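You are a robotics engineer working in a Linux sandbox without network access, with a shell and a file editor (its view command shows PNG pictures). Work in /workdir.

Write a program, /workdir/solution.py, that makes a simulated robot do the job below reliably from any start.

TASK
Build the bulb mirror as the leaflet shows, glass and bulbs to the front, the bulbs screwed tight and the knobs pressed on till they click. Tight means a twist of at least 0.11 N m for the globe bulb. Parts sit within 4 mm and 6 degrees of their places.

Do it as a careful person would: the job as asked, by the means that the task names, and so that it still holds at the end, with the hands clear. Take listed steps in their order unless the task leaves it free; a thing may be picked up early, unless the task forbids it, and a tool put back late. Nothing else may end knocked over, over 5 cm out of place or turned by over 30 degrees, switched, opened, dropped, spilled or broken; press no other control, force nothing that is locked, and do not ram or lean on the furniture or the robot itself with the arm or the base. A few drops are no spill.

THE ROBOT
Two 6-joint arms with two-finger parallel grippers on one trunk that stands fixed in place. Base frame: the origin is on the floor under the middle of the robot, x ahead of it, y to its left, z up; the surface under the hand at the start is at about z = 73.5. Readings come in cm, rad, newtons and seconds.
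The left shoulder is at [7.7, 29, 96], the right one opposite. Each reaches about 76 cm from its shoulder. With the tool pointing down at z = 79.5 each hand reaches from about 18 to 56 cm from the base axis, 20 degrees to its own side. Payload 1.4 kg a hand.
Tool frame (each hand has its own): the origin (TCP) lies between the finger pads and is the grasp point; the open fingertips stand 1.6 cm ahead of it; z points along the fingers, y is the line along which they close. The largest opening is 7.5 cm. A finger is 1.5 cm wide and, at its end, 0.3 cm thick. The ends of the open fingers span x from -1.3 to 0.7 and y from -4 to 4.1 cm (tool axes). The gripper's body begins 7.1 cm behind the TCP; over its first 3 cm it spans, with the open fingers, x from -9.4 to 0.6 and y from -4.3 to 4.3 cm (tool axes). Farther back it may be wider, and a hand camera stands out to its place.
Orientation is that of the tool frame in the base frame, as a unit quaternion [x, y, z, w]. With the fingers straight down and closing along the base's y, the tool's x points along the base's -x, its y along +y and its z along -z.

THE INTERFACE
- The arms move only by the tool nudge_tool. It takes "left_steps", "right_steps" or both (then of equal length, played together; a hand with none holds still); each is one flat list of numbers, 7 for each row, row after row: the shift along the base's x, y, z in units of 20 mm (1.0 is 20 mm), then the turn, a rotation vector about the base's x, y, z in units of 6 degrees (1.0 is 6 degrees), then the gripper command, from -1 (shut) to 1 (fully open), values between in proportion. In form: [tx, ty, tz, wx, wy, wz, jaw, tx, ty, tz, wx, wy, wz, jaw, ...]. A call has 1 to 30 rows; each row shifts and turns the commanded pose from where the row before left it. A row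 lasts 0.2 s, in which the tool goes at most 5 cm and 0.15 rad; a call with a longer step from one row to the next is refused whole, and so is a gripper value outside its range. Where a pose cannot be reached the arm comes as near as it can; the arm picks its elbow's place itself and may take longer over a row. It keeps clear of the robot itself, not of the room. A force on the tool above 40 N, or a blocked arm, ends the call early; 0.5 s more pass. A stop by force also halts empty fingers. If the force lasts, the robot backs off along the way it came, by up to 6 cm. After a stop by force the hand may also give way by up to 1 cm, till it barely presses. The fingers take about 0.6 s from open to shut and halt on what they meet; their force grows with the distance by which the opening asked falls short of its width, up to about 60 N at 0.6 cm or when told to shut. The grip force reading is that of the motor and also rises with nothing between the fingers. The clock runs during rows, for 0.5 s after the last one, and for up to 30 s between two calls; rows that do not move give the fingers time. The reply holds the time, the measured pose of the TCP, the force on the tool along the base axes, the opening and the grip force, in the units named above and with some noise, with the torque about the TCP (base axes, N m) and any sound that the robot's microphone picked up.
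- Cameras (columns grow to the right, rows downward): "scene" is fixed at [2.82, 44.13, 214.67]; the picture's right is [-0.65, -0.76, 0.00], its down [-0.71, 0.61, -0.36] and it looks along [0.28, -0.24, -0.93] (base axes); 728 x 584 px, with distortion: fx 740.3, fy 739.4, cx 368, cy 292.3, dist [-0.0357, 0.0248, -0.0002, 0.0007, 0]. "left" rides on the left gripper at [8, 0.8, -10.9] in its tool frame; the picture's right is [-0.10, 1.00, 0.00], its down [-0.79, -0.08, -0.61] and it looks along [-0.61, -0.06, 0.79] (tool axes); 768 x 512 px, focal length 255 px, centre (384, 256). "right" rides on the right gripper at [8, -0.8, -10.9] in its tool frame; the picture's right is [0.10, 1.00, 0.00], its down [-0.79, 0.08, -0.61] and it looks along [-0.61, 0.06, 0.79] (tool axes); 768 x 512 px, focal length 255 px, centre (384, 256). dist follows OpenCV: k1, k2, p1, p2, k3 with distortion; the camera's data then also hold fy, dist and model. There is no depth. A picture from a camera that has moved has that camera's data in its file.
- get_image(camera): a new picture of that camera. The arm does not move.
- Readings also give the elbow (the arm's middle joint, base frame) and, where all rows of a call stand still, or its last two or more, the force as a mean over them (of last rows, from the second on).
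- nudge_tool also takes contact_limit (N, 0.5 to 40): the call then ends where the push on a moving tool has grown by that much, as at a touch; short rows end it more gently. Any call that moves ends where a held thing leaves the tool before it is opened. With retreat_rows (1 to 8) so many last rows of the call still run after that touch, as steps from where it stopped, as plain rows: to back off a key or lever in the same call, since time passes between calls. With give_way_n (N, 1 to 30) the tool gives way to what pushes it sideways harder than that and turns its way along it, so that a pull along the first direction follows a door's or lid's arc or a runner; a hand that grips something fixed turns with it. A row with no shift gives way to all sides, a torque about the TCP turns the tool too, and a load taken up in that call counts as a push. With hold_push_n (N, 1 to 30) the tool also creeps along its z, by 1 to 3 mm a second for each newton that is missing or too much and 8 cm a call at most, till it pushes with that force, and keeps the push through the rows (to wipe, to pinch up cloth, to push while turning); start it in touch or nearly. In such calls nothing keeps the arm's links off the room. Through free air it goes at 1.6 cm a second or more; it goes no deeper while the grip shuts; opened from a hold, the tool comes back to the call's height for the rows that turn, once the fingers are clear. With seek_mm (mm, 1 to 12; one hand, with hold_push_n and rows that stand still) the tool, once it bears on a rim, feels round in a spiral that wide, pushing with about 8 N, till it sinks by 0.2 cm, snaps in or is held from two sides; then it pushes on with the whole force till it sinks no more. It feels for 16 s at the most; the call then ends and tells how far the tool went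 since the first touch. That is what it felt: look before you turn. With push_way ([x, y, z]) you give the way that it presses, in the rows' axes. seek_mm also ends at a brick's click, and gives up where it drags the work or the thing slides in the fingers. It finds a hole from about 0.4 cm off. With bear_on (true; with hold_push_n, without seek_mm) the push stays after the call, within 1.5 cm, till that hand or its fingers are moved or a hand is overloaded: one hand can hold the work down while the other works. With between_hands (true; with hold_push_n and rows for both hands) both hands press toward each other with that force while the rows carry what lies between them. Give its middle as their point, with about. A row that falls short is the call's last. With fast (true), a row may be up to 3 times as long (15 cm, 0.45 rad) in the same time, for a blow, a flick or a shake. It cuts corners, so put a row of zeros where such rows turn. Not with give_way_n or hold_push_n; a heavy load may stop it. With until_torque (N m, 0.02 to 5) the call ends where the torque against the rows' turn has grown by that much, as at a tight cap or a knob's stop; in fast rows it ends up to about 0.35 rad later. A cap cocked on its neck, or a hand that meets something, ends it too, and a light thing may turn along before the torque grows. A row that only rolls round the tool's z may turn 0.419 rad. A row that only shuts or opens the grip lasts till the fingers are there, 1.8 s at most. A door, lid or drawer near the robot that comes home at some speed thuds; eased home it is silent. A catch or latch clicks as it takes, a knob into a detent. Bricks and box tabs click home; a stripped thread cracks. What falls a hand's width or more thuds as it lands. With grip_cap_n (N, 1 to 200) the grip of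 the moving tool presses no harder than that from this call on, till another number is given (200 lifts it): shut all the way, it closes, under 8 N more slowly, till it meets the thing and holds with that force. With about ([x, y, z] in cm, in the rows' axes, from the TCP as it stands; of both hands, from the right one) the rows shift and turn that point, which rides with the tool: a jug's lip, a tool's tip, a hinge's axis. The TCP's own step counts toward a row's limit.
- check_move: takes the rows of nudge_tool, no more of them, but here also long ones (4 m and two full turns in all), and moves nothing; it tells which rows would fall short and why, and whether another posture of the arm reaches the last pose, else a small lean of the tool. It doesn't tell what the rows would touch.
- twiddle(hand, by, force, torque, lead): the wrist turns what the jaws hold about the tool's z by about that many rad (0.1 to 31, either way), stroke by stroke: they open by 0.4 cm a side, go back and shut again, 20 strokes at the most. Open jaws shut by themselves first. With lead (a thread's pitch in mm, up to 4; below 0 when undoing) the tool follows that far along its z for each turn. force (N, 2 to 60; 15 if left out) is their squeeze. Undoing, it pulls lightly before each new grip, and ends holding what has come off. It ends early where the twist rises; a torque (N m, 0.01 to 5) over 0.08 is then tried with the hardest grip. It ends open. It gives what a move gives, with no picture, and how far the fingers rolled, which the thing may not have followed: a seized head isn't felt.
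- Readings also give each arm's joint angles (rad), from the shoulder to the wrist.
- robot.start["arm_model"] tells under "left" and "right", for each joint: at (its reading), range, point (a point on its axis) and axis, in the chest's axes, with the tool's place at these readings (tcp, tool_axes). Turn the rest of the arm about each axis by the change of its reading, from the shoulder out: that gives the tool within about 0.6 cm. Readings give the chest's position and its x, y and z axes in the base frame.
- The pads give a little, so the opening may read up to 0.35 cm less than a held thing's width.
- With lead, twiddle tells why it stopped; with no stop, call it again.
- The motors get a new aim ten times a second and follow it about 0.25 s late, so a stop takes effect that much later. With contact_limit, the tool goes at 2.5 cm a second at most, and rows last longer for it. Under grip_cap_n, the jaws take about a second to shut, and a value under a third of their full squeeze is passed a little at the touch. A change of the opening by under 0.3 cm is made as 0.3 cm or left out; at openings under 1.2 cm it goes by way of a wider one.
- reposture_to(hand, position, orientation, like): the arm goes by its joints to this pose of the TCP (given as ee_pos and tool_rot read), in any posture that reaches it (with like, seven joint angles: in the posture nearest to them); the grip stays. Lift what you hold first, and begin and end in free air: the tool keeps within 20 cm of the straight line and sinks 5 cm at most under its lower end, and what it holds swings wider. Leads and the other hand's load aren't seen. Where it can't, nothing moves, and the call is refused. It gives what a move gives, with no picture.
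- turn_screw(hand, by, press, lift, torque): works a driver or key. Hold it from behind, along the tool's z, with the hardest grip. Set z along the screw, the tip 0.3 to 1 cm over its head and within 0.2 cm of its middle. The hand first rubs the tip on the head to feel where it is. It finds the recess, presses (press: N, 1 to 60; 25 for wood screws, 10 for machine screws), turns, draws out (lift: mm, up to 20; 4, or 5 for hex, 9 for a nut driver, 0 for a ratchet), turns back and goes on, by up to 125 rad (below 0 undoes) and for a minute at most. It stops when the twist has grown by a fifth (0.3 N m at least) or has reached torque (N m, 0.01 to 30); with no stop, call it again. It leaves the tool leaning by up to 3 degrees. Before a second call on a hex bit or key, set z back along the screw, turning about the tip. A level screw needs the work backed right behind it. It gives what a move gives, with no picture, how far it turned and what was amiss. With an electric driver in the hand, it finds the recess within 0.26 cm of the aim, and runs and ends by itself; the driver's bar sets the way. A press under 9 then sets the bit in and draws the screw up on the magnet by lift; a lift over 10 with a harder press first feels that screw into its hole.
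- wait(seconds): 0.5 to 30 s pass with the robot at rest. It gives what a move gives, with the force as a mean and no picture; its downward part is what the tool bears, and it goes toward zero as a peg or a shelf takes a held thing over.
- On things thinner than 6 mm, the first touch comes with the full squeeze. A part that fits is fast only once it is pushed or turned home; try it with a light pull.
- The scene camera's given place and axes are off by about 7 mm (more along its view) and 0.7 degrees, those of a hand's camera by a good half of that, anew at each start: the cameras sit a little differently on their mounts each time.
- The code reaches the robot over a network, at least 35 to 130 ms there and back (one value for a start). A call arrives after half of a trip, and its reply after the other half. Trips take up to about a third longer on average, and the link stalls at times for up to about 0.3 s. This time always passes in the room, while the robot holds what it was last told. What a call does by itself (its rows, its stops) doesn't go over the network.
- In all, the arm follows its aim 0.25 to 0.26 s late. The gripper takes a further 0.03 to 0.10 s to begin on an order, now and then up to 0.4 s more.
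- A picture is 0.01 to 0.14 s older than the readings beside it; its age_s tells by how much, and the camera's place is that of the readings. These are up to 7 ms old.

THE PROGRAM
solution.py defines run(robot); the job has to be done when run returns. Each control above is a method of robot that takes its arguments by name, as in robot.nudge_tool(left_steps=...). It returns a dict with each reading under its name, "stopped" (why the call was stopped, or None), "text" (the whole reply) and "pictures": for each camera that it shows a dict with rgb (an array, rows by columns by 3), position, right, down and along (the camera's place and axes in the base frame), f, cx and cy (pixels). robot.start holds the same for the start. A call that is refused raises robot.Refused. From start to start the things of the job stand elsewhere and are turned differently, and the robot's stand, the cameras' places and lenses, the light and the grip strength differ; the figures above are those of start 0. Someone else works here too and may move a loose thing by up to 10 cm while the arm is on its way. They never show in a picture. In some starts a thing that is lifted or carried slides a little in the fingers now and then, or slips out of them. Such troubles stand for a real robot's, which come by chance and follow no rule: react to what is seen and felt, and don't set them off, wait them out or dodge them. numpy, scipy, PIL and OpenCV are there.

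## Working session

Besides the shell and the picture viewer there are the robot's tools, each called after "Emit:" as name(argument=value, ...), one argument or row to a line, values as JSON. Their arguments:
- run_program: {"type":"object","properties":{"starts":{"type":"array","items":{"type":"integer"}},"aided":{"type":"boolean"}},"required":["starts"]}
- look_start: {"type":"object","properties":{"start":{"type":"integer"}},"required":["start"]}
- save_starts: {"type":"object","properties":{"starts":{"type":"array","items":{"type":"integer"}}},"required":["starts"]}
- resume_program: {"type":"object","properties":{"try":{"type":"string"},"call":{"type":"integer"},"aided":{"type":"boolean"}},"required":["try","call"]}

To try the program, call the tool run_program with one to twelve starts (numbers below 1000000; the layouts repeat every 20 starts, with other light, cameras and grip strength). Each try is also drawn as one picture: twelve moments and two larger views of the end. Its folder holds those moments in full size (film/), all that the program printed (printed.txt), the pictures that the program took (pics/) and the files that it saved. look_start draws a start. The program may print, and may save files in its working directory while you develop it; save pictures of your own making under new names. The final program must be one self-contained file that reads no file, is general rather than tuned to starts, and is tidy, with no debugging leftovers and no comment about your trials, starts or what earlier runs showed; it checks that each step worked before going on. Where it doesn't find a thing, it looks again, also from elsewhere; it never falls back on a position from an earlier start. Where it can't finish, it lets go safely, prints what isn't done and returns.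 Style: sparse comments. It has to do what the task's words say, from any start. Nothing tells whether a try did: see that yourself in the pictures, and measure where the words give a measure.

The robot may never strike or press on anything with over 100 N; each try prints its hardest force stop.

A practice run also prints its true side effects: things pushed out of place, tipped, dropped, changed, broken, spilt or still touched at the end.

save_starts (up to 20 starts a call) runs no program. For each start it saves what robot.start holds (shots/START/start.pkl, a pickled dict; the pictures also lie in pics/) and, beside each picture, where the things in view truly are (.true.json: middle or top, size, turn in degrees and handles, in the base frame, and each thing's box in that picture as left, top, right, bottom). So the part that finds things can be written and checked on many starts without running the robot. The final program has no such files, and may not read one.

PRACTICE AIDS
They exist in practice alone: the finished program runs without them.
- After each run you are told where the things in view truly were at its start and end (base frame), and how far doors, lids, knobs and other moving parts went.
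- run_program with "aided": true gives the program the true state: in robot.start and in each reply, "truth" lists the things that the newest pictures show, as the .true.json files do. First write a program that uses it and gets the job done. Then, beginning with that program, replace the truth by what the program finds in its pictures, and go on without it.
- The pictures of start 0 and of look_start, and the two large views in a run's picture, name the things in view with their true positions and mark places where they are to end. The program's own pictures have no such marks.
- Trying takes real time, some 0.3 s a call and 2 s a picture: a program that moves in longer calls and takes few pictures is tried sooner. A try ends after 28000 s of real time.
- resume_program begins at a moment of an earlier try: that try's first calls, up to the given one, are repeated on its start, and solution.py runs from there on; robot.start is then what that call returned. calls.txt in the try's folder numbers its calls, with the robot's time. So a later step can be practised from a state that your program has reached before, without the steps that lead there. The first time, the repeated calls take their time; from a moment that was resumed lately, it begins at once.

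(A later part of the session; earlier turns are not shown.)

Emit:
run_program(
  starts=[40,41,47,34,32,38],
)

```text
start 40: the program did not end by itself; ended at 1798 s after 922 calls; force stops 0; side effects: lamp bulb is still touched; picture: runs/026_start40/film.png
truly, at the start (base frame, cm): mirror base middle [46.1, 18.8, 75.5], turned -171.0 degrees; mirror post middle [47.1, 51.2, 76.0], turned -91.0 degrees; mirror post middle [49.9, 42.7, 76.0], turned -91.0 degrees; mirror top rail middle [49.5, 58.3, 76.0], turned -1.0 degrees; gold finial middle [38.4, 33.4, 75.1], turned 14.0 degrees; gold finial middle [34.2, 40.7, 75.5], turned 17.0 degrees; mirror pane middle [57.4, -16.3, 82.1], turned -97.0 degrees; globe bulb middle [41.4, -7.0, 77.3], turned -97.0 degrees; globe bulb middle [40.5, -14.4, 77.3], turned -97.0 degrees; globe bulb middle [39.7, -21.7, 77.3], turned -97.0 degrees; globe bulb middle [48.8, -7.9, 77.3], turned -97.0 degrees; globe bulb middle [48.0, -15.2, 77.3], turned -97.0 degrees; globe bulb middle [47.1, -22.6, 77.3], turned -97.0 degrees; control knob middle [34.5, -9.6, 74.8], turned -97.0 degrees; control knob middle [33.6, -17.6, 74.8], turned -97.0 degrees; folded shorts middle [44.4, -69.5, 75.9], turned -89.0 degrees
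truly, at the end (base frame, cm): mirror base middle [47.4, 18.1, 75.5], turned -60.0 degrees; mirror post middle [43.2, 27.7, 85.9], turned -60.0 degrees; mirror post middle [53.7, 9.5, 85.9], turned -60.0 degrees; mirror top rail middle [48.2, 18.5, 94.3], turned -60.0 degrees; gold finial middle [43.4, 27.9, 97.8], turned -2.0 degrees; gold finial middle [53.9, 9.7, 97.8], turned -101.0 degrees; mirror pane middle [49.4, 19.1, 84.5], turned -60.0 degrees; globe bulb middle [39.6, 25.6, 88.6], turned 122.0 degrees; globe bulb middle [50.4, 7.6, 81.0], turned 120.0 degrees; globe bulb middle [39.8, 25.8, 81.0], turned 124.0 degrees; globe bulb middle [44.5, 12.0, 94.0], turned 122.0 degrees; globe bulb middle [42.7, 19.9, 94.2], turned 121.0 degrees; globe bulb middle [50.1, 7.4, 88.6], turned 120.0 degrees; control knob middle [46.8, 13.2, 77.5], turned 7.0 degrees; control knob middle [42.9, 19.9, 77.5], turned -38.0 degrees; bulb tray middle [46.0, -15.0, 74.8], turned -97.0 degrees
.2 -0.5] sd [0.7 0.7 0.6] F [1.33 1.7  3.09] gap 3.61 1.3
first 863 d [-0.01  0.06 -0.13] [  -0.2   -1.1 -150.1] sd [1.  1.2 0.7] F [1.06 0.4  0.96] gap 3.61 149.6
  look 865 r bu0.92/0/3 bu0.72/1/2 ba0.76/2/2 po0.58/3/1 pa0.88/1/2 po0.56/2/2 bu0.53/2/1 bu0.56/1/1 bu0.87/3/2 ra0.71/2/1
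  look 866 l ra0.70/2/1 bu0.45/0/0 ba0.73/0/0 po0.60/2/0 fr0.86/1/0 fi0.75/1/0 fi0.67/1/1 kn0.94/0/1 bu0.64/1/0 bu0.68/1/0 pa0.22/0/1
started 866 d [-0.01 -0.03  0.41] [   0.5    0.9 -150.2] sd [2.  2.  0.9] F [0.11 0.19 0.41] gap 3.61
  look 868 r bu0.60/1/0 ba0.83/1/2 po0.27/3/1 po0.62/3/1 pa0.90/1/2 bu0.47/5/1 ra0.69/3/1 bu0.49/2/1 bu0.59/1/2 bu0.80/0/9
  look 869 l ra0.77/4/1 bu0.43/0/0 ba0.66/1/0 po0.83/1/0 fi0.78/2/1 fr0.88/0/0 kn0.89/2/1 bu0.72/1/0 bu0.78/0/0 pa0.17/0/1
released 869 d [0.01 0.03 0.44] [-0.6  0.2 -0. ] sd [0.7 0.5 0.8] F [-0.34  0.21  0.37] gap 5.01 0.3
  look 871 r ra0.77/1/2 bu0.80/1/1 ba0.56/1/1 kn0.83/1/1 bu0.66/1/1 po0.74/0/0 pa0.87/1/2
stroke 0 150 300 True [ 0.85 -0.27  0.74] 3.75
  look 877 r ra0.79/1/2 bu0.67/1/1 ba0.57/2/1 kn0.83/1/1 bu0.67/1/0 po0.74/1/0 pa0.86/1/2
stroke 1 150 450 True [ 0.37  1.09 -0.29] 3.78
stroke 2 150 600 True [-0.27 -0.03 -0.73] 3.78
   !890 stopped in row 21 (right hand): the torque grew by the amount asked; the commanded pose is 
stroke 3 121 720 False [-0.15 -1.06  1.11] 3.75
   !895 stopped in row 4 (right hand): the torque grew by the amount asked; the commanded pose is  
stroke 4 1 721 False [-0.16  0.99 -0.36] 3.75
  look 899 r ba0.77/1/3 kn0.90/1/1 kn0.86/1/1 po0.69/0/1 pa0.89/1/1 bu0.62/0/1 ra0.77/1/1 bu0.78/2/1
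left 899 d [ 0.06 -0.1   0.57] [ 1.4  0.4 -0.1] sd [0.7 0.5 0.6] F [-1.52 -1.91 -1.56] gap 4.96
checkpoint done 899 t 1741.1
SEAT 13 bulb right
  look 903 r bu0.59/2/2 bu0.85/0/9
  look 905 r bu0.60/1/1 bu0.74/0/1
grasp bulb 907 [-0.11 -0.02 -0.04] [0.27 0.06 0.59]
  look 910 r bu0.62/1/1 bu0.70/1/2
checkpoint fetched 910 t 1762.9
  look 913 l ra0.71/1/2 bu0.63/1/2 bu0.67/2/1 bu0.60/1/1 ba0.59/1/1 bu0.67/1/0 bu0.81/1/10 po0.63/1/1
cap 0.76 0.2 [  5.68  -5.43 -56.75]
  look 915 l ra0.70/0/0 bu0.59/1/0 ba0.61/1/0 po0.62/0/0 bu0.53/0/1 bu0.67/1/0 bu0.68/0/0 bu0.69/1/7
cap 0.73 0.2 [  3.38  -6.99 -56.77]
  look 917 l ra0.67/0/0 bu0.58/1/0 ba0.59/1/0 po0.62/0/0 bu0.49/0/1 bu0.49/1/0 bu0.70/1/0 bu0.81/1/4
cap 0.66 0.3 [  3.37  -6.94 -56.77]
  look 920 r bu0.77/1/3 ra0.78/1/2 fi0.69/0/1 bu0.74/1/1 bu0.76/1/0 kn0.83/1/1 ba0.79/1/0 bu0.87/1/1 kn0.90/1/0 po0.59/2/1 bu0.69/0/0 po0.83/0/0 pa0.94/1/1
WATCHDOG 921

start 41: the program ran to its end; ended at 209 s after 88 calls; force stops 0; side effects: none; picture: runs/026_start41/film.png
truly, at the start (base frame, cm): mirror base middle [34.9, 12.2, 75.5], turned 24.0 degrees; mirror post middle [40.0, 44.9, 76.0], turned -90.0 degrees; mirror post middle [37.0, 37.7, 76.0], turned -82.0 degrees; mirror top rail middle [39.4, 52.8, 76.0], turned 0.0 degrees; gold finial middle [23.2, 45.6, 75.5], turned 33.0 degrees; gold finial middle [41.3, 28.4, 75.1], turned 26.0 degrees; mirror pane middle [46.0, -20.0, 82.1], turned -92.0 degrees; globe bulb middle [29.3, -12.0, 77.3], turned -92.0 degrees; globe bulb middle [29.0, -19.4, 77.3], turned -92.0 degrees; globe bulb middle [28.7, -26.8, 77.3], turned -92.0 degrees; globe bulb middle [36.8, -12.2, 77.3], turned -92.0 degrees; globe bulb middle [36.5, -19.6, 77.3],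 turned -92.0 degrees; globe bulb middle [36.2, -27.0, 77.3], turned -92.0 degrees; control knob middle [22.7, -15.1, 74.8], turned -92.0 degrees; control knob middle [22.4, -23.1, 74.8], turned -92.0 degrees; bulb tray middle [34.5, -19.6, 74.8], turned -92.0 degrees
truly, at the end (base frame, cm): mirror base middle [38.1, 7.2, 75.5], turned -149.0 degrees; mirror post middle [40.0, 44.9, 76.0], turned -90.0 degrees; mirror post middle [37.0, 37.7, 76.0], turned -82.0 degrees; mirror top rail middle [39.4, 52.8, 76.0], turned 0.0 degrees; gold finial middle [23.2, 45.6, 75.5], turned 33.0 degrees; gold finial middle [47.6, 28.9, 75.1], turned 116.0 degrees; mirror pane middle [46.0, -20.0, 82.1], turned -92.0 degrees; globe bulb middle [29.3, -12.0, 77.3], turned -92.0 degrees; globe bulb middle [29.0, -19.4, 77.3], turned -92.0 degrees; globe bulb middle [28.7, -26.8, 77.3], turned -92.0 degrees; globe bulb middle [36.8, -12.2, 77.3], turned -92.0 degrees; globe bulb middle [36.5, -19.6, 77.3], turned -92.0 degrees; globe bulb middle [36.2, -27.0, 77.3], turned -92.0 degrees; control knob middle [22.7, -15.1, 74.8], turned -92.0 degrees; control knob middle [22.4, -23.1, 74.8], turned -92.0 degrees; frame parts tray middle [37.2, 45.2, 74.3], turned -90.0 degrees
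1  0.2] [0.05 0.05 0.66] 2.24
haul [ 2.48 -4.99  0.   -0.   -0.   -2.88] [-2.9 -0.3  0.2] [-0.11  0.14  1.01] 2.32
haul [ 1.82 -5.63  0.   -0.   -0.   -2.59] [ 4.  -0.1  5.9] [-0.36  0.27  1.29] 2.43
haul [ 1.58 -6.35  0.   -0.   -0.   -2.34] [2.5 0.5 2.4] [-0.28  0.12  1.21] 2.55
haul [ 1.28 -6.3   0.   -0.   -0.   -2.06] [ 4.2 -1.   3.1] [-0.26  0.12  1.09] 2.58
haul [ 1.36 -5.89  0.   -0.   -0.   -1.82] [ 1.8 -3.5 -0.2] [-0.16 -0.04  1.07] 2.6
haul [ 1.81 -5.76  0.   -0.   -0.   -1.58] [ 4.9 -3.1  2.5] [-0.28  0.55  1.23] 2.7
haul [ 1.92 -6.1   0.    0.    0.   -1.35] [ 2.5 -3.5  2. ] [-0.32  0.66  1.16] 2.77
haul [ 2.22 -6.26  0.    0.    0.   -1.09] [ 3.9 -4.8  6.9] [-0.29  0.74  1.45] 2.89
haul [ 2.   -6.43  0.    0.    0.   -0.87] [ 3.  -6.5  6.8] [0.12 0.83 1.35] 3.02
haul [ 1.94 -6.27  0.    0.    0.   -0.59] [ 1.6 -4.   9.6] [0.28 0.74 1.44] 3.02
haul [ 1.86 -5.96  0.    0.    0.   -0.38] [ 0.3 -0.7  7.4] [-0.04  0.24  1.27] 2.79
haul [ 1.63 -4.68  0.    0.    0.   -0.2 ] [0.6 6.1 6.5] [-0.25 -0.04  1.  ] 2.53
haul [-0.04 -2.21  0.    0.    0.    0.01] [-0.2 10.5  4.6] [-0.36 -0.1   0.55] 2.36
haul [-0.57  0.14  0.    0.    0.    0.05] [-0.5  8.5  1.1] [-0.25 -0.3   0.39] 2.3
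haul [-0.32  0.21  0.    0.    0.    0.02] [0.6 9.6 6.5] [-0.36 -0.01  0.17] 2.3
  look 85 l bu0.86/2/2 bu0.90/1/1 bu0.42/2/1 bu0.70/1/0 bu0.81/1/1 kn0.87/1/0 bu0.74/1/0 bu0.76/1/1 ba0.90/1/11
STAND [36.39  7.2 ] -60.00000000000001 3
TROUBLE 85 NoPlan('no hand can fit the post') fill < <lambda>
STAND [36.39  7.2 ] -60.00000000000001 3
STAND [36.39  7.2 ] -60.00000000000001 3
TROUBLE 86 NoPlan('no hand can fit the post') fill < <lambda>
STAND [36.39  7.2 ] -60.00000000000001 3
STAND [36.39  7.2 ] -60.00000000000001 3
TROUBLE 86 NoPlan('no hand can fit the post') fill < <lambda>
STAND [36.39  7.2 ] -60.00000000000001 3
STAND [36.39  7.2 ] -60.00000000000001 3
TROUBLE 86 NoPlan('no hand can fit the post') fill < <lambda>
STAND [36.39  7.2 ] -60.00000000000001 3
STAND [36.39  7.2 ] -60.00000000000001 3
TROUBLE 86 NoPlan('no hand can fit the post') fill < <lambda>
STAND [36.39  7.2 ] -60.00000000000001 3
STAND [36.39  7.2 ] -60.00000000000001 3
TROUBLE 86 NoPlan('no hand can fit the post') fill < <lambda>
STAND [36.39  7.2 ] -60.00000000000001 3
STAND [36.39  7.2 ] -60.00000000000001 3
TROUBLE 86 NoPlan('no hand can fit the post') fill < <lambda>
DONE ['post', 'post', 'pane', 'rail', 'finial', 'finial', 'knob', 'knob', 'bulb', 'bulb', 'bulb', 'bulb', 'bulb', 'bulb'] [] 209.0 248

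start 47: the program ran to its end; ended at 832 s after 450 calls; force stops 1, the hardest at 46 N; side effects: none; picture: runs/026_start47/film.png
truly, at the start (base frame, cm): mirror base middle [51.6, 9.4, 75.5], turned 176.0 degrees; mirror post middle [53.8, 45.6, 76.0], turned -88.0 degrees; mirror post middle [54.1, 37.9, 76.0], turned -88.0 degrees; mirror top rail middle [52.9, 53.4, 76.0], turned 2.0 degrees; gold finial middle [37.9, 49.4, 75.5], turned -88.0 degrees; gold finial middle [53.7, 29.1, 75.1], turned -156.0 degrees; mirror pane middle [62.1, -18.5, 82.1], turned -92.0 degrees; globe bulb middle [45.4, -10.5, 77.3], turned -92.0 degrees; globe bulb middle [45.1, -17.9, 77.3], turned -92.0 degrees; globe bulb middle [44.9, -25.3, 77.3], turned -92.0 degrees; globe bulb middle [52.9, -10.8, 77.3], turned -92.0 degrees; globe bulb middle [52.6, -18.2, 77.3], turned -92.0 degrees; globe bulb middle [52.4, -25.5, 77.3], turned -92.0 degrees; control knob middle [38.8, -13.7, 74.8], turned -92.0 degrees; control knob middle [38.5, -21.7, 74.8], turned -92.0 degrees; frame parts tray middle [51.0, 45.8, 74.3], turned -88.0 degrees
truly, at the end (base frame, cm): mirror base middle [62.4, 12.8, 75.5], turned -103.0 degrees; mirror post middle [66.3, 22.7, 85.8], turned -103.0 degrees; mirror post middle [61.5, 2.2, 85.8], turned -103.0 degrees; mirror top rail middle [63.9, 12.4, 94.3], turned 77.0 degrees; gold finial middle [38.1, 49.4, 75.5], turned -88.0 degrees; gold finial middle [61.7, 38.6, 75.5], turned 25.0 degrees; mirror pane middle [64.9, 12.1, 84.4], turned -103.0 degrees; globe bulb middle [45.9, -10.7, 77.3], turned -93.0 degrees; globe bulb middle [45.5, -18.1, 77.3], turned -93.0 degrees; globe bulb middle [45.1,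 -25.5, 77.3], turned -93.0 degrees; globe bulb middle [53.4, -11.1, 77.3], turned -93.0 degrees; globe bulb middle [53.0, -18.5, 77.3], turned -93.0 degrees; control knob middle [39.2, -13.8, 74.8], turned -93.0 degrees; control knob middle [38.8, -21.8, 74.8], turned -93.0 degrees; frame parts tray middle [51.2, 45.9, 74.3], turned -88.0 degrees; mirror leaflet middle [81.8, 3.0, 86.8], turned -100.0 degrees
  0.02 -0.41] [ 0.2 -0.  -0.1] sd [0.8 0.5 1.1] F [ 0.31 -1.57  6.  ] gap 3.55 6.6
press 427 d [ 0.01  0.03 -0.39] [ 0.4 -0.  -0.1] sd [0.8 0.5 1.1] F [ 0.86 -2.46  6.4 ] gap 3.55 7.0
press 428 d [ 0.03  0.03 -0.4 ] [ 0.2 -0.  -0.1] sd [0.8 0.5 1.1] F [-0.41 -0.01  4.3 ] gap 3.55 4.9
press 429 d [ 0.09  0.02 -0.46] [ 0.2 -0.  -0.2] sd [0.8 0.5 1.1] F [ 0.46 -1.74  8.1 ] gap 3.55 8.7
  look 431 r ba0.84/1/2 po0.62/4/1 ra0.72/2/7
pressed 431 d [-0.05 -0.15  0.06] [ 1.4 -0.   0.6] sd [0.6 0.7 0.5] F [ 0.3  -0.33 -0.7 ] gap 3.55
  look 434 l ba0.62/1/3 pa0.83/1/1 po0.83/1/2 po0.59/1/0 ra0.76/2/2
left 434 d [ 0.06 -0.03  0.05] [-0.1  0.  -0.1] sd [0.3 0.4 0.4] F [ 0.11  0.75 -1.7 ] gap 4.55
drag left 19 19
  look 437 l fr0.87/1/2
  look 439 l fr0.86/1/1
haul [10.36  0.18  0.04  0.01 -0.01  0.  ] [-2.3 -1.5 -1.3] [ 0.13 -0.14 -0.03] 0.37
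haul [7.56 0.27 0.   0.   0.   0.01] [-3.2 -0.2  3.3] [ 0.19 -0.27 -0.03] 0.37
haul [ 4.77  0.08  0.    0.    0.   -0.  ] [-2.  -1.1  0.5] [ 0.23 -0.22 -0.04] 0.37
haul [2.25 0.03 0.   0.   0.   0.  ] [-2.7 -1.7 -0.8] [ 0.21 -0.15 -0.02] 0.37
  look 450 l fr0.89/1/15
checkpoint done 450 t 831.8
SEAT 4 finial left
TROUBLE 450 NoPlan('the finial cannot be gripped as it has to be') fetch < fill < <lambda>
SEAT 4 finial left
TROUBLE 450 NoPlan('the finial cannot be gripped as it has to be') fetch < fill < <lambda>
SEAT 4 finial left
TROUBLE 450 NoPlan('the finial cannot be gripped as it has to be') fetch < fill < <lambda>
SEAT 4 finial left
TROUBLE 450 NoPlan('the finial cannot be gripped as it has to be') fetch < fill < <lambda>
SEAT 4 finial left

         ~^^^^^^^
  File "solution.py", line 2803, in run
    s=Dev(Spy(robot)); s.build(); s.stand_down(); print('DONE',[x.kind for x in s.seats if not x.done],s.flaws,s.reply['time_s'],round(time.time()-s.robot.t0))
                       ~~~~~~~^^
  File "solution.py", line 2651, in build
    self.assemble()
    ~~~~~~~~~~~~~^^
  File "solution.py", line 2656, in assemble
    if not self.persist(lambda: self.fill(seat), lambda: seat.done) and seat.kind not in SMALL:
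           ~~~~~~~~~~~~^^^^^^^^^^^^^^^^^^^^^^^^^^^^^^^^^^^^^^^^^^^^
  File "solution.py", line 2627, in persist
    self.note('trouble', trouble)
    ~~~~~~~~~^^^^^^^^^^^^^^^^^^^^
  File "solution.py", line 2786, in note
    if s.troubles>getattr(s,'most',9): raise Hopeless('dev: too many troubles')
                                       ^^^^^^^^^^^^^^^^^^^^^^^^^^^^^^^^^^^^^^^^
<run_path>.Hopeless: dev: too many troubles

start 34: the program did not end by itself; ended at 1760 s after 933 calls; force stops 0; side effects: lamp bulb is still touched; picture: runs/026_start34/film.png
truly, at the start (base frame, cm): mirror base middle [36.0, -4.3, 75.5], turned -87.0 degrees; mirror post middle [39.7, 28.5, 76.0], turned -91.0 degrees; mirror post middle [39.5, 20.8, 76.0], turned -91.0 degrees; mirror top rail middle [39.2, 36.4, 76.0], turned -1.0 degrees; gold finial middle [23.9, 33.1, 75.5], turned -91.0 degrees; gold finial middle [23.4, 28.7, 75.5], turned 94.0 degrees; mirror pane middle [46.8, -34.9, 82.1], turned -92.0 degrees; globe bulb middle [30.1, -27.0, 77.3], turned -92.0 degrees; globe bulb middle [29.8, -34.4, 77.3], turned -92.0 degrees; globe bulb middle [29.6, -41.8, 77.3], turned -92.0 degrees; globe bulb middle [37.6, -27.3, 77.3], turned -92.0 degrees; globe bulb middle [37.3, -34.7, 77.3], turned -92.0 degrees; globe bulb middle [37.1, -42.0, 77.3], turned -92.0 degrees; control knob middle [23.5, -30.2, 74.8], turned -92.0 degrees; control knob middle [23.2, -38.2, 74.8], turned -92.0 degrees; frame parts tray middle [36.8, 28.8, 74.3], turned -91.0 degrees
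truly, at the end (base frame, cm): mirror base middle [46.1, -1.5, 75.5], turned -88.0 degrees; mirror post middle [48.3, -12.0, 85.9], turned -88.0 degrees; mirror post middle [47.6, 9.0, 85.9], turned -88.0 degrees; mirror top rail middle [48.2, -1.5, 94.4], turned -88.0 degrees; gold finial middle [48.5, 9.0, 97.8], turned 122.0 degrees; gold finial middle [49.3, -12.0, 97.8], turned -30.0 degrees; mirror pane middle [49.0, -1.6, 84.5], turned -88.0 degrees; globe bulb middle [43.6, 8.8, 88.8], turned 92.0 degrees; globe bulb middle [44.1, -12.1, 81.3], turned 91.0 degrees; globe bulb middle [43.4, 8.8, 81.2], turned 91.0 degrees; globe bulb middle [37.6, -27.1, 77.3], turned -92.0 degrees; globe bulb middle [43.5, 2.3, 94.4], turned -88.0 degrees; globe bulb middle [44.3, -12.1, 88.9], turned 91.0 degrees; control knob middle [43.0, 2.3, 77.5], turned 0.0 degrees; control knob middle [43.3, -5.5, 77.5], turned 151.0 degrees; mirror leaflet middle [65.4, 4.7, 86.8], turned -92.0 degrees
3.72 1.2
press 900 d [0.06 0.02 0.92] [-0.  -0.2 -0.3] sd [0.5 0.5 0.5] F [0.77 1.1  1.41] gap 3.72 1.8
press 901 d [ 0.03 -0.01  0.6 ] [ 0.  -0.3 -0.4] sd [0.5 0.5 0.5] F [0.68 1.9  0.91] gap 3.72 1.3
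press 902 d [0.03 0.04 0.28] [ 0.1 -0.1 -0.4] sd [0.6 0.6 0.5] F [1.36 1.3  1.92] gap 3.72 2.3
press 903 d [0.02 0.08 0.06] [ 0.2 -0.2 -0.7] sd [0.6 0.6 0.5] F [1.04 1.91 3.22] gap 3.69 3.6
  look 906 r ba0.76/2/2 fr0.85/1/1 bu0.67/0/2 kn0.87/0/1 po0.80/2/1 pa0.89/0/2 bu0.57/1/1 bu0.73/1/1 ra0.77/0/1
  look 910 l ra0.56/1/1 bu0.81/1/1 bu0.48/0/0 fr0.83/2/1 kn0.78/0/0 po0.55/0/0 ba0.68/2/0 bu0.68/1/0 kn0.88/0/0 pa0.39/0/1 bu0.69/0/0 po0.53/0/0 bu0.60/1/0 bu0.56/1/0 bu0.71/1/12
cap 0.58 0.2 [ -3.88   1.4  -57.15]
  look 912 l ba0.65/1/0 ra0.49/2/0 po0.46/1/0 po0.45/1/0 fr0.92/0/0 kn0.84/1/0 kn0.84/1/0 bu0.58/0/0 bu0.68/2/0 bu0.36/1/0 pa0.51/0/0 bu0.65/1/0 bu0.67/1/0 bu0.67/0/0 bu0.69/1/6
cap 0.63 0.3 [ -3.53   1.17 -57.18]
  look 914 l ra0.51/2/0 ba0.70/1/0 po0.47/1/0 fr0.92/0/0 po0.51/1/0 kn0.84/1/0 kn0.87/1/0 bu0.57/0/0 bu0.73/1/0 bu0.38/1/0 pa0.49/0/0 bu0.67/1/0 bu0.75/1/0 bu0.68/0/0 bu0.59/2/4
cap 0.57 0.2 [ -3.67   1.16 -57.17]
  look 917 r ra0.72/1/2 bu0.75/1/3 ba0.73/2/1 kn0.84/1/1 bu0.55/1/0 po0.74/1/0 bu0.64/1/0 pa0.91/0/2 fr0.82/0/0
  look 920 l ra0.74/2/2 fi0.61/1/1 bu0.80/1/2 bu0.72/1/1 bu0.81/1/0 ba0.85/1/0 kn0.92/1/0 bu0.62/1/0 po0.71/0/0 bu0.40/0/0 po0.60/0/0 pa0.24/0/1 bu0.62/1/0
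seen 920 d [-0.15  0.05  2.74] [ 0.6  0.5 -1.4] sd [0.2 0.4 0.4] F [0.88 0.1  0.62] gap 3.72
  look 922 r ra0.75/1/1 ba0.74/2/1 po0.78/1/0 kn0.84/0/0 bu0.70/1/2 bu0.73/0/0 fr0.85/0/0 bu0.59/1/0 pa0.85/1/2
  look 923 l ra0.70/2/0 ba0.66/1/0 po0.51/1/0 po0.44/1/0 kn0.83/1/0 bu0.62/1/0 bu0.72/1/0 bu0.54/1/1 bu0.56/1/0 bu0.30/1/0 bu0.51/1/0 pa0.16/0/1
near 924 d [ 0.04 -0.01  1.63] [ 0.1 -0.2  0.3] sd [0.3 0.3 0.4] F [0.77 0.41 1.22] gap 3.72
checkpoint lined up 924 t 1745.3
press 925 d [-0.04 -0.    1.2 ] [ 0.3  0.3 -0. ] sd [0.4 0.4 0.4] F [-0.9  -0.7   0.18] gap 3.72 -1.0
press 926 d [ 0.07 -0.07  0.93] [ 0.  -0.   0.5] sd [0.4 0.4 0.4] F [1.5  0.2  0.14] gap 3.72 -1.1
press 927 d [-0.02 -0.01  0.6 ] [-0.  -0.1  0.7] sd [0.5 0.5 0.4] F [1.87 1.5  1.14] gap 3.72 -0.1
press 928 d [0.01 0.04 0.27] [-0.  -0.1  0.7] sd [0.5 0.5 0.4] F [0.75 0.11 1.92] gap 3.72 0.7
press 929 d [0.01 0.03 0.04] [-0.  -0.1  0.8] sd [0.5 0.5 0.4] F [0.21 2.12 3.5 ] gap 3.72 2.3
first 931 d [ 0.01  0.07 -0.09] [   0.2    0.1 -149.5] sd [0.8 1.  0.6] F [0.13 1.01 2.9 ] gap 3.72 150.3
WATCHDOG 932

start 32: the program did not end by itself; ended at 1827 s after 976 calls; force stops 1, the hardest at 40 N; side effects: lamp bulb is still touched; picture: runs/026_start32/film.png
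truly, at the start (base frame, cm): mirror base middle [41.7, 4.9, 75.5], turned 154.0 degrees; mirror post middle [44.6, 39.7, 76.0], turned -87.0 degrees; mirror post middle [45.0, 32.0, 76.0], turned -87.0 degrees; mirror top rail middle [43.4, 47.6, 76.0], turned 3.0 degrees; gold finial middle [28.5, 43.1, 75.5], turned -87.0 degrees; gold finial middle [28.1, 38.7, 75.5], turned 44.0 degrees; mirror pane middle [51.8, -24.5, 82.1], turned -90.0 degrees; globe bulb middle [34.8, -17.1, 77.3], turned -90.0 degrees; globe bulb middle [34.8, -24.5, 77.3], turned -90.0 degrees; globe bulb middle [34.8, -31.9, 77.3], turned -90.0 degrees; globe bulb middle [42.3, -17.1, 77.3], turned -90.0 degrees; globe bulb middle [42.3, -24.5, 77.3], turned -90.0 degrees; globe bulb middle [42.3, -31.9, 77.3], turned -90.0 degrees; control knob middle [28.3, -20.5, 74.8], turned -90.0 degrees; control knob middle [26.3, -26.6, 74.8], turned -138.0 degrees; frame parts tray middle [41.7, 39.9, 74.3], turned -87.0 degrees
truly, at the end (base frame, cm): mirror base middle [51.5, 5.4, 75.5], turned -77.0 degrees; mirror post middle [55.4, -4.5, 85.8], turned -77.0 degrees; mirror post middle [50.8, 16.0, 85.8], turned -77.0 degrees; mirror top rail middle [53.0, 5.7, 94.3], turned -77.0 degrees; gold finial middle [56.0, -4.4, 97.7], turned -77.0 degrees; gold finial middle [51.3, 16.1, 97.7], turned 44.0 degrees; mirror pane middle [54.1, 5.9, 84.4], turned -77.0 degrees; globe bulb middle [46.8, 15.1, 88.7], turned 103.0 degrees; globe bulb middle [51.4, -5.4, 81.1], turned 103.0 degrees; globe bulb middle [46.8, 15.1, 81.1], turned 103.0 degrees; globe bulb middle [33.4, -0.7, 93.6], turned 151.0 degrees; globe bulb middle [48.2, 8.7, 94.3], turned 103.0 degrees; globe bulb middle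 [51.4, -5.4, 88.7], turned 103.0 degrees; control knob middle [47.7, 8.6, 77.5], turned 2.0 degrees; control knob middle [28.0, -5.4, 74.8], turned 99.0 degrees; bulb tray middle [40.3, -24.5, 74.8], turned -90.0 degrees
b right
  look 936 r bu0.64/1/1 ba0.90/3/2 bu0.90/0/9
  look 938 r bu0.62/1/1 ba0.88/1/1 bu0.85/0/1
grasp bulb 940 [-0.06  0.22 -0.03] [-0.13  0.3   0.45]
  look 943 r bu0.60/2/1 ba0.88/4/1 bu0.81/1/2
checkpoint fetched 943 t 1755.9
  look 947 l ra0.69/3/2 fi0.69/0/1 fr0.91/1/1 ba0.66/1/0 bu0.81/2/1 fi0.67/1/1 bu0.80/1/0 pa0.31/0/0 po0.47/1/0 bu0.76/0/0 bu0.61/1/0 bu0.55/1/11
cap 0.39 0.4 [  2.6    0.11 -57.24]
  look 949 l ra0.74/1/0 bu0.62/1/0 ba0.74/0/0 fr0.75/1/1 po0.53/1/0 fi0.72/0/1 fi0.72/1/0 bu0.82/0/0 pa0.31/0/0 bu0.74/0/0 bu0.77/0/0 bu0.54/1/9
cap 0.51 0.5 [  5.41   1.07 -57.03]
  look 951 l ra0.69/1/0 bu0.62/1/0 ba0.74/0/0 fr0.80/1/0 po0.51/1/0 fi0.71/0/0 fi0.70/0/0 bu0.80/0/0 pa0.29/0/0 bu0.75/0/0 bu0.78/0/0 bu0.52/1/4
cap 0.65 0.2 [  5.59   1.33 -57.01]
  look 954 r ra0.71/1/1 bu0.86/1/3 fi0.77/1/1 bu0.85/1/1 bu0.69/2/0 ba0.83/1/1 bu0.67/1/1 po0.73/1/1 kn0.91/0/0 pa0.89/0/1
  look 957 l ra0.68/2/2 fi0.79/2/1 bu0.63/1/1 bu0.63/1/1 bu0.51/1/3 po0.60/3/1 kn0.90/1/1 ba0.82/2/0 po0.62/1/0 pa0.19/0/1 fr0.79/1/1
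seen 957 d [-0.24  0.03  2.67] [-0.2 -0.5  0.2] sd [0.2 0.5 0.4] F [0.8  0.3  0.09] gap 3.85
  look 959 r ra0.69/1/1 ba0.80/1/1 fi0.80/1/0 po0.71/1/0 bu0.80/0/3 kn0.92/0/0 bu0.64/1/0 bu0.88/0/1 bu0.78/1/1 pa0.88/0/1
  look 960 l ra0.69/1/0 ba0.80/1/0 po0.66/1/0 po0.78/1/0 fi0.81/1/0 kn0.91/0/0 fr0.90/0/0 bu0.59/1/0 pa0.23/0/1 bu0.64/1/0 bu0.51/1/1
near 961 d [0.06 0.13 1.62] [ 0.1 -0.2  0. ] sd [0.3 0.4 0.4] F [1.1  0.4  0.98] gap 3.85
near 962 d [0.01 0.02 1.54] [0.1 0.4 0. ] sd [0.3 0.5 0.4] F [ 0.15 -0.1   0.24] gap 3.85
checkpoint lined up 962 t 1801.4
press 963 d [-0.08  0.01  1.23] [-0.1  0.3  0.1] sd [0.4 0.5 0.4] F [1.09 1.2  2.32] gap 3.85 2.1
press 964 d [ 0.07 -0.05  0.92] [-0.2  0.1  0.2] sd [0.5 0.6 0.4] F [0.77 0.6  1.52] gap 3.85 1.3
press 965 d [-0.07 -0.03  0.55] [ 0.1 -0.1  0.1] sd [0.5 0.6 0.4] F [ 1.4  -0.    1.88] gap 3.85 1.6
press 966 d [-0.02 -0.03  0.2 ] [ 0.  -0.   0.1] sd [0.5 0.7 0.4] F [0.65 0.3  2.01] gap 3.85 1.8
press 967 d [-0.    0.03  0.03] [ 0.1 -0.1  0.1] sd [0.6 0.7 0.4] F [0.88 2.2  3.19] gap 3.85 2.9
  look 970 r bu0.81/0/3 ba0.85/1/3 po0.69/1/1 kn0.91/0/0 pa0.91/0/1 bu0.79/1/1 bu0.84/1/1 ra0.68/0/0 bu0.64/1/0 fi0.81/0/1
  look 973 l ra0.79/1/2 bu0.81/1/1 bu0.61/1/0 ba0.89/2/1 bu0.47/1/0 bu0.76/1/0 bu0.75/0/9 po0.60/1/0
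cap 0.66 0.2 [  4.24   2.46 -57.09]
  look 975 l ra0.76/1/0 bu0.45/1/0 ba0.81/2/0 po0.57/1/0 bu0.76/1/1 bu0.61/1/0 bu0.74/1/0 bu0.61/1/6
cap 0.55 0.3 [  4.47   2.18 -57.08]
WATCHDOG 975

start 38: the program ran to its end; ended at 524 s after 139 calls; force stops 0; side effects: none; picture: runs/026_start38/film.png
truly, at the start (base frame, cm): mirror base middle [55.7, 17.5, 75.5], turned -104.0 degrees; mirror post middle [54.6, 51.5, 76.0], turned -86.0 degrees; mirror post middle [55.1, 43.8, 76.0], turned -86.0 degrees; mirror top rail middle [53.4, 59.4, 76.0], turned 4.0 degrees; gold finial middle [38.4, 51.6, 75.5], turned 141.0 degrees; gold finial middle [43.1, 33.2, 75.1], turned -89.0 degrees; mirror pane middle [61.3, -12.8, 82.1], turned -86.0 degrees; globe bulb middle [43.9, -6.5, 77.3], turned -86.0 degrees; globe bulb middle [44.4, -13.9, 77.3], turned -86.0 degrees; globe bulb middle [44.8, -21.3, 77.3], turned -86.0 degrees; globe bulb middle [51.4, -6.1, 77.3], turned -86.0 degrees; globe bulb middle [51.8, -13.4, 77.3], turned -86.0 degrees; globe bulb middle [52.3, -20.8, 77.3], turned -86.0 degrees; control knob middle [37.6, -10.4, 74.8], turned -86.0 degrees; control knob middle [38.1, -18.3, 74.8], turned -86.0 degrees; frame parts tray middle [51.7, 51.6, 74.3], turned -86.0 degrees
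truly, at the end (base frame, cm): mirror base middle [44.6, 17.1, 75.5], turned -51.0 degrees; mirror post middle [44.3, 50.9, 76.0], turned -85.0 degrees; mirror post middle [52.4, 9.9, 85.9], turned -51.0 degrees; mirror top rail middle [42.9, 58.7, 76.0], turned 5.0 degrees; gold finial middle [28.0, 50.7, 75.5], turned 142.0 degrees; gold finial middle [36.2, 33.6, 75.1], turned -89.0 degrees; mirror pane middle [61.3, -12.8, 82.1], turned -86.0 degrees; globe bulb middle [44.8, -21.3, 77.3], turned -86.0 degrees; globe bulb middle [51.4, -6.1, 77.3], turned -86.0 degrees; globe bulb middle [51.8, -13.4, 77.3], turned -86.0 degrees; globe bulb middle [52.3, -20.8, 77.3], turned -86.0 degrees; control knob middle [38.1, -18.3, 74.8], turned -86.0 degrees; bulb tray middle [49.8, -13.6, 74.8], turned -86.0 degrees; frame parts tray middle [41.3, 51.0, 74.3], turned -85.0 degrees; mirror leaflet middle [81.4, 11.9, 86.8], turned -88.0 degrees
d [1.  1.2 0.5] F [-3.53 -0.2  -0.91] gap 3.54
  look 128 l ba0.47/2/3 bu0.81/1/3 bu0.41/2/1 pa0.69/0/1 fr0.74/0/0 po0.73/2/0 po0.77/1/2 ra0.69/0/0
left 128 d [0.03 0.   0.06] [0.1 0.1 0.3] sd [0.3 0.4 0.3] F [-0.69  1.21 -0.4 ] gap 4.55
checkpoint done 128 t 242.4
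SEAT 1 post left
TROUBLE 129 Blocked('the right arm found no way') go < park < make_way < travel < close_in < seize < pick < fetch < fill < <lambda>
SEAT 1 post left
TROUBLE 131 Blocked('the right arm found no way') go < park < make_way < travel < close_in < seize < pick < fetch < fill < <lambda>
SEAT 1 post left
TROUBLE 132 Blocked('the right arm found no way') go < park < make_way < travel < close_in < seize < pick < fetch < fill < <lambda>
SEAT 1 post left
TROUBLE 133 Blocked('the right arm found no way') go < park < make_way < travel < close_in < seize < pick < fetch < fill < <lambda>
SEAT 1 post left
TROUBLE 134 Blocked('the right arm found no way') go < park < make_way < travel < close_in < seize < pick < fetch < fill < <lambda>
SEAT 1 post left
TROUBLE 135 Blocked('the right arm found no way') go < park < make_way < travel < close_in < seize < pick < fetch < fill < <lambda>
SEAT 1 post left
TROUBLE 136 Blocked('the right arm found no way') go < park < make_way < travel < close_in < seize < pick < fetch < fill < <lambda>
drag left 19 19
TROUBLE 137 Blocked('the right arm found no way') go < park < make_way < travel < close_in < drag < move_tray < <lambda>
drag left 19 19
TROUBLE 138 Blocked('the right arm found no way') go < park < make_way < travel < close_in < drag < move_tray < <lambda>
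drag left 19 19
=Dev(Spy(robot)); s.build(); s.stand_down(); print('DONE',[x.kind for x in s.seats if not x.done],s.flaws,s.reply['time_s'],round(time.time()-s.robot.t0))
                                  ~~~~~~~~~~~~^^
  File "solution.py", line 2670, in stand_down
    self.restore(tray)
    ~~~~~~~~~~~~^^^^^^
  File "solution.py", line 2536, in restore
    self.persist(lambda: self.move_tray(tray, self.homes[tray]), lambda: self.offset(tray) < 2.8, 3)
    ~~~~~~~~~~~~^^^^^^^^^^^^^^^^^^^^^^^^^^^^^^^^^^^^^^^^^^^^^^^^^^^^^^^^^^^^^^^^^^^^^^^^^^^^^^^^^^^^
  File "solution.py", line 2627, in persist
    self.note('trouble', trouble)
    ~~~~~~~~~^^^^^^^^^^^^^^^^^^^^
  File "solution.py", line 2786, in note
    if s.troubles>getattr(s,'most',9): raise Hopeless('dev: too many troubles')
                                       ^^^^^^^^^^^^^^^^^^^^^^^^^^^^^^^^^^^^^^^^
<run_path>.Hopeless: dev: too many troubles
```

```bash
cd /workdir; for s in 40 41 47 34 32 38; do echo "== $s"; grep -E "^(TROUBLE|SEAT|STAND|drag|shove|truly|guess|checkpoint (done|surv)|   !)" runs/026_start$s/printed.txt | grep -v "torque grew" | cut -c1-170 | sed 's/checkpoint //; s/ < fill < <lambda>//' | awk '{k=$1" "$3" "$4" "$5; if(k!=p1 && k!=p2) printf "%s; ", $0; p2=p1; p1=k}'; echo; done
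```

```text
== 40
surveyed 24 t 51.8; STAND [46.92 18.01] 30.00000000000003 14; drag left 41 41; SEAT 0 post left; done 85 t 168.3; drag left 16 16; done 149 t 257.1; SEAT 2 pane left; done 202 t 353.4; SEAT 3 rail left; drag left 16 16; done 256 t 447.9; SEAT 4 finial left; done 291 t 507.3; done 322 t 551.1; SEAT 6 knob left;    !362  heard: snap; done 366 t 620.6; SEAT 7 knob left;    !407  heard: snap; done 411 t 689.0; SEAT 8 bulb right; done 493 t 857.0; done 586 t 1065.9; done 656 t 1221.1; done 733 t 1397.8; done 899 t 1741.1; 
== 41
surveyed 36 t 73.9; STAND [36.39  7.2 ] -60.00000000000001 3; drag left 64 64; TROUBLE 85 NoPlan('no hand can fit the post') fill < <lambda>; TROUBLE 86 NoPlan('no hand can fit the post') fill < <lambda>; TROUBLE 86 NoPlan('no hand can fit the post') fill < <lambda>; TROUBLE 86 NoPlan('no hand can fit the post') fill < <lambda>; TROUBLE 86 NoPlan('no hand can fit the post') fill < <lambda>; TROUBLE 86 NoPlan('no hand can fit the post') fill < <lambda>; TROUBLE 86 NoPlan('no hand can fit the post') fill < <lambda>; 
== 47
surveyed 24 t 48.0; STAND [41.27  7.13] -59.99999999999997 3; drag left 17 17; drag left 4 4; SEAT 0 post left; drag left 19 19; done 111 t 199.2; SEAT 1 post left; done 151 t 257.4; SEAT 2 pane right; drag right 13 13; TROUBLE 168 Lost('the pane is not where it was') close_in < seize < pick < fetch; SEAT 2 pane right; drag right 13 13; done 269 t 503.3; STAND [53.27 13.13] 29.999999999999964 11; shove left [14.5  4. ] 0 24; guess [  52.02   15.12 -126.9 ]; truly [  52.4    15.19 -131.54]; shove left [ 6.4 -6. ] 2 22;    !317 stopped in row 5 (left hand): the force on the tool passed its limit at 46 N (the readings ; guess [  53.43   14.58 -128.8 ]; truly [  53.58   14.07 -127.81]; shove left [ 9.6 -6. ] 1 11; guess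 [  56.67   11.69 -108.04]; truly [  58.25   11.5  -104.8 ]; shove left [-12.8  -6. ] 0 3; guess [  58.23   11.52 -104.73]; truly [  58.35   11.6  -105.45]; shove left [ 6.4 -6. ] 0 4; guess [ 60.32  11.16 -99.17]; truly [ 60.85  10.92 -96.49]; shove left [-9.6 -6. ] 0 3; guess [  61.96   10.74 -101.62]; truly [  62.74   10.79 -104.76]; SEAT 3 rail left; drag left 19 19; done 450 t 831.8; SEAT 4 finial left; TROUBLE 450 NoPlan('the finial cannot be gripped as it has to be') fetch; 
== 34
surveyed 40 t 72.2; STAND [37.55 -6.79] -60.00000000000001 3; drag right 24 24; SEAT 0 post left; done 98 t 173.7; done 152 t 256.1; SEAT 2 pane right; done 192 t 334.9; STAND [45.55 -0.79] 3.508354649267438e-15 11; shove right [-6.4  6. ] 1 16; guess [  32.79   -0.34 -122.53]; truly [  32.28   -1.14 -122.09]; shove right [ 9.6 -6. ] 2 21; guess [ 40.89  -1.87 -87.12]; truly [ 40.87  -3.83 -86.89]; shove left [ 0. -6.] 2 7; guess [ 45.65  -2.8  -89.23]; truly [ 45.86  -3.09 -91.19]; shove right [14.5  4. ] 2 3; guess [ 45.6   -1.11 -89.58]; truly [ 45.84  -1.28 -89.02]; SEAT 3 rail left; done 297 t 527.5; SEAT 4 finial right; done 329 t 582.8; SEAT 5 finial left; done 363 t 637.4; SEAT 6 knob left;    !390  heard: snap; done 394 t 688.8; SEAT 7 knob right;    !423  heard: snap; done 427 t 747.5; SEAT 8 bulb right; TROUBLE 445 NoPlan('the bulb cannot be fitted as it is held') orient < fit; done 558 t 986.1; SEAT 9 bulb right; done 633 t 1154.4; done 719 t 1339.0; done 829 t 1555.3; 
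== 32
surveyed 38 t 65.9; STAND [38.55  2.4 ] -60.00000000000004 3; drag left 21 21; drag left 3 3; SEAT 0 post left; done 109 t 184.7; done 163 t 270.1; SEAT 2 pane right; done 201 t 338.1; STAND [50.55  6.4 ] 10.000000000000004 11; shove right [-3.2  6. ] 1 13; guess [  35.85    9.22 -136.73]; truly [  35.36    8.2  -134.32]; shove left [14.5  4. ] 1 9; guess [  38.42   10.94 -121.69]; truly [  37.93   10.46 -126.01]; shove left [ 6.4 -6. ] 1 24;    !238  the left forearm leant on something, up to 6 N;    !239  the left forearm leant on something, up to 9 N; guess [ 47.97   5.56 -86.49]; truly [ 47.87   6.06 -86.26]; shove left [ 6.4 -6. ] 0 5; guess [ 50.41   6.44 -78.55]; truly [ 50.74   6.21 -77.18]; SEAT 3 rail left; done 301 t 517.1; SEAT 4 finial left; done 338 t 578.7; done 369 t 625.8; SEAT 6 knob left;    !398 stopped in row 3 (left hand): the force on the tool passed its limit at 40 N (the readings ;    !416  heard: snap; done 420 t 701.3; SEAT 7 knob left; TROUBLE 430 Lost('the knob is not where it was') clasp < seize < pick < relay < fetch;    !448 stopped in row 4 (left hand): the held thing left the tool; the commanded pose is now the  ; TROUBLE 448 Lost('the knob has slipped from the fingers') send < follow < step < put_down < relay < fetch; TROUBLE 473 Failed('the knob cannot be found') recover; TROUBLE 497 Missing('a knob is missing') fill < <lambda>; done 497 t 839.8; SEAT 8 bulb right; done 629 t 1093.1; done 705 t 1258.1; done 774 t 1401.4; done 854 t 1568.7; done 932 t 1735.8; 
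== 38
surveyed 20 t 39.8; STAND [44.04 16.9 ] 39.99999999999999 3; drag left 21 21; SEAT 0 post left; drag left 19 19; done 128 t 242.4; SEAT 1 post left; TROUBLE 129 Blocked('the right arm found no way') go < park < make_way < travel < close_in < seize < pick < fetch; drag left 19 19; 
```

```bash
cd /workdir; cat > dev/bl.py <<'E'
import sys,re
for r in sys.argv[1:]:
    print('==',r); out=''
    on=False
    for l in open(f'/workdir/runs/{r}/printed.txt'):
        w=l.replace('[',' ').replace(']',' ').split()
        if not w: continue
        if w[0]=='SEAT':
            on=w[2]=='bulb'
            if on: out+='\n'+w[1]+w[3][0]+' '
        if not on: continue
        if w[0]=='cap': out+='c'+w[1][1:]+' '
        if w[0]=='near': out+='n(%s,%s) '%(w[3],w[4])
        if w[0]=='press': out+='%s:%s '%(w[5],w[-1])
        if w[0]=='first': out+='F%s '%w[5]
        if w[0]=='started': out+='S(%s,%s,%s) '%(w[3],w[4],w[5])
        if w[0]=='released': out+='R%s '%w[-1]
        if w[0]=='stroke' and w[4]=='False': out+='t%s '%w[3]
        if w[0]=='left': out+='L(%s,%s,%s) '%(w[3],w[4],w[5])
        if w[0]=='TROUBLE': out+='TROUBLE '+' '.join(w[2:7])+' '
        if w[:2]==['checkpoint','lined']: out+='\n    @%s '%w[3]
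    print(out)
E
python dev/bl.py 026_start40 026_start34 026_start32
```

```text
== 026_start40

8r c.7 c.6 c.58 n(0.,-0.13) n(-0.12,0.14) n(0.15,-0.24) n(0.07,-0.01) 
    @443 1.1:0.9 0.81:1.5 0.54:4.4 F0.46 S(-0.07,0.05,0.53) R0.7 t715 t722 L(-0.01,0.06,-0.05) 
9r c.58 c.5 c.64 n(0.03,0.07) 
    @521 1.2:1.6 0.91:1.8 0.62:4.3 c.48 c.49 c.7 n(0.04,-0.08) 
    @545 1.23:1.2 0.87:2.4 0.64:5.9 F0.54 S(0.03,-0.04,0.5) R1.1 t718 t720 L(-0.03,0.05,-0.04) 
10r c.63 c.65 c.65 n(-0.06,0.08) 
    @615 1.28:0.7 0.96:1.9 0.62:2.8 F0.48 S(-0.02,0.02,0.47) R0.9 t720 t721 L(0.06,0.06,-0.02) 
11r c.48 c.47 c.42 c.6 c.67 c.68 n(0.06,0.07) 
    @692 1.23:0.6 0.89:1.5 0.54:3.2 F0.45 S(0.02,-0.01,0.47) R0.3 t720 t722 L(0.01,0.07,-0.09) 
12r c.77 c.7 c.72 n(-0.09,-0.02) 
    @761 1.27:0.0 0.99:-0.6 0.63:-0.0 0.35:1.2 0.08:1.0 -0.07:0.9 F-0.29 S(0.04,-0.12,0.4) R0.0 c.56 c.52 c.68 n(0.,0.18) n(-0.04,0.04) 
    @799 1.4:1.5 0.92:1.6 0.65:1.9 0.41:2.7 0.1:3.3 cone c.41 c.47 c.68 c.48 c.65 n(0.05,0.06) 
    @831 1.32:1.1 0.98:1.4 0.62:0.4 0.33:2.9 c.72 c.53 c.72 n(-0.09,-0.01) 
    @856 1.17:-0.3 0.88:-0.4 0.49:0.5 0.14:-0.5 -0.03:1.3 F-0.13 S(-0.01,-0.03,0.41) R0.3 t720 t721 L(0.06,-0.1,0.57) 
13r c.76 c.73 c.66 
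== 026_start34

8r c.57 c.69 c.55 TROUBLE NoPlan('the bulb cannot be fitted c.53 c.47 c.56 n(0.02,0.03) 
    @464 1.32:0.4 0.97:0.9 0.59:0.9 0.48:4.1 F0.41 S(-0.1,-0.12,0.41) R0.9 t710 t716 L(-0.04,0.01,-0.1) 
9r c.64 c.54 c.48 n(0.,0.06) 
    @584 1.29:-0.4 0.92:-2.2 0.72:3.2 F0.55 S(0.,-0.01,0.49) R0.1 t736 t737 L(-0.08,0.06,0.07) 
10r c.42 c.41 c.48 c.39 c.28 c.35 c.56 c.37 c.43 n(0.04,0.06) 
    @674 1.31:0.7 0.97:0.3 0.59:1.6 0.4:3.9 F0.24 S(-0.,-0.04,0.42) R1.2 t721 t722 L(0.09,0.08,-0.16) 
11r c.56 c.67 c.57 n(-0.05,0.15) n(0.01,0.02) 
    @749 1.26:1.4 0.9:0.1 0.67:0.5 0.25:0.9 0.09:5.6 c.61 c.72 c.6 n(0.03,0.03) 
    @774 1.26:-1.8 0.85:0.0 0.59:1.3 0.2:4.4 F0.22 S(0.03,-0.02,0.45) R0.9 t715 t716 L(0.09,0.06,-0.19) 
12r c.49 c.43 c.44 n(-0.11,-0.06) n(-0.04,0.06) 
    @859 1.08:1.0 0.85:1.0 0.47:0.7 0.17:0.8 -0.08:3.4 F-0.21 S(0.04,-0.12,0.36) R5.2 c.55 c.39 c.69 n(-0.,-0.16) n(-0.17,0.09) n(-0.08,0.13) n(0.02,0.) 
    @898 1.33:1.2 0.92:1.8 0.6:1.3 0.28:2.3 0.06:3.6 c.58 c.63 c.57 n(0.04,-0.01) 
    @924 1.2:-1.0 0.93:-1.1 0.6:-0.1 0.27:0.7 0.04:2.3 F-0.09 
== 026_start32

8r c.66 c.7 c.69 n(-0.,0.03) 
    @524 1.21:1.5 0.9:1.3 0.61:3.8 c.51 c.56 c.54 n(0.08,0.05) 
    @548 1.33:-0.8 0.96:-0.6 0.69:-0.5 0.57:4.4 F0.53 S(-0.03,-0.01,0.56) R0.5 t718 t718 L(-0.02,0.07,-0.07) 
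9r c.58 c.53 c.65 n(0.1,-0.18) n(-0.05,-0.02) 
    @659 1.19:-0.4 0.83:0.5 0.65:2.5 0.53:6.1 F0.37 S(-0.03,-0.08,0.47) R1.0 t716 t722 L(-0.02,0.03,-0.16) 
10r c.72 c.75 c.7 n(0.04,0.02) 
    @732 1.34:0.5 1.06:-0.3 0.64:1.0 0.4:5.8 F0.25 S(-0.,-0.02,0.46) R0.2 t714 t721 L(0.03,0.08,-0.15) 
11r c.66 c.62 c.64 n(0.06,0.04) 
    @803 1.3:0.6 0.94:0.5 0.63:1.2 0.36:6.1 F0.22 S(0.12,-0.03,0.43) R0.8 t719 t721 L(-0.07,0.07,-0.11) 
12r c.52 c.57 c.57 n(0.1,-0.13) n(0.,0.) 
    @884 1.3:0.9 0.9:-0.0 0.55:1.1 0.18:2.2 -0.02:0.8 F-0.08 S(0.01,-0.08,0.44) R0.1 t642 t704 t717 L(-0.05,0.07,-0.04) 
13r c.39 c.51 c.65 n(0.06,0.13) n(0.01,0.02) 
    @962 1.23:2.1 0.92:1.3 0.55:1.6 0.2:1.8 0.03:2.9 c.66 c.55 
```

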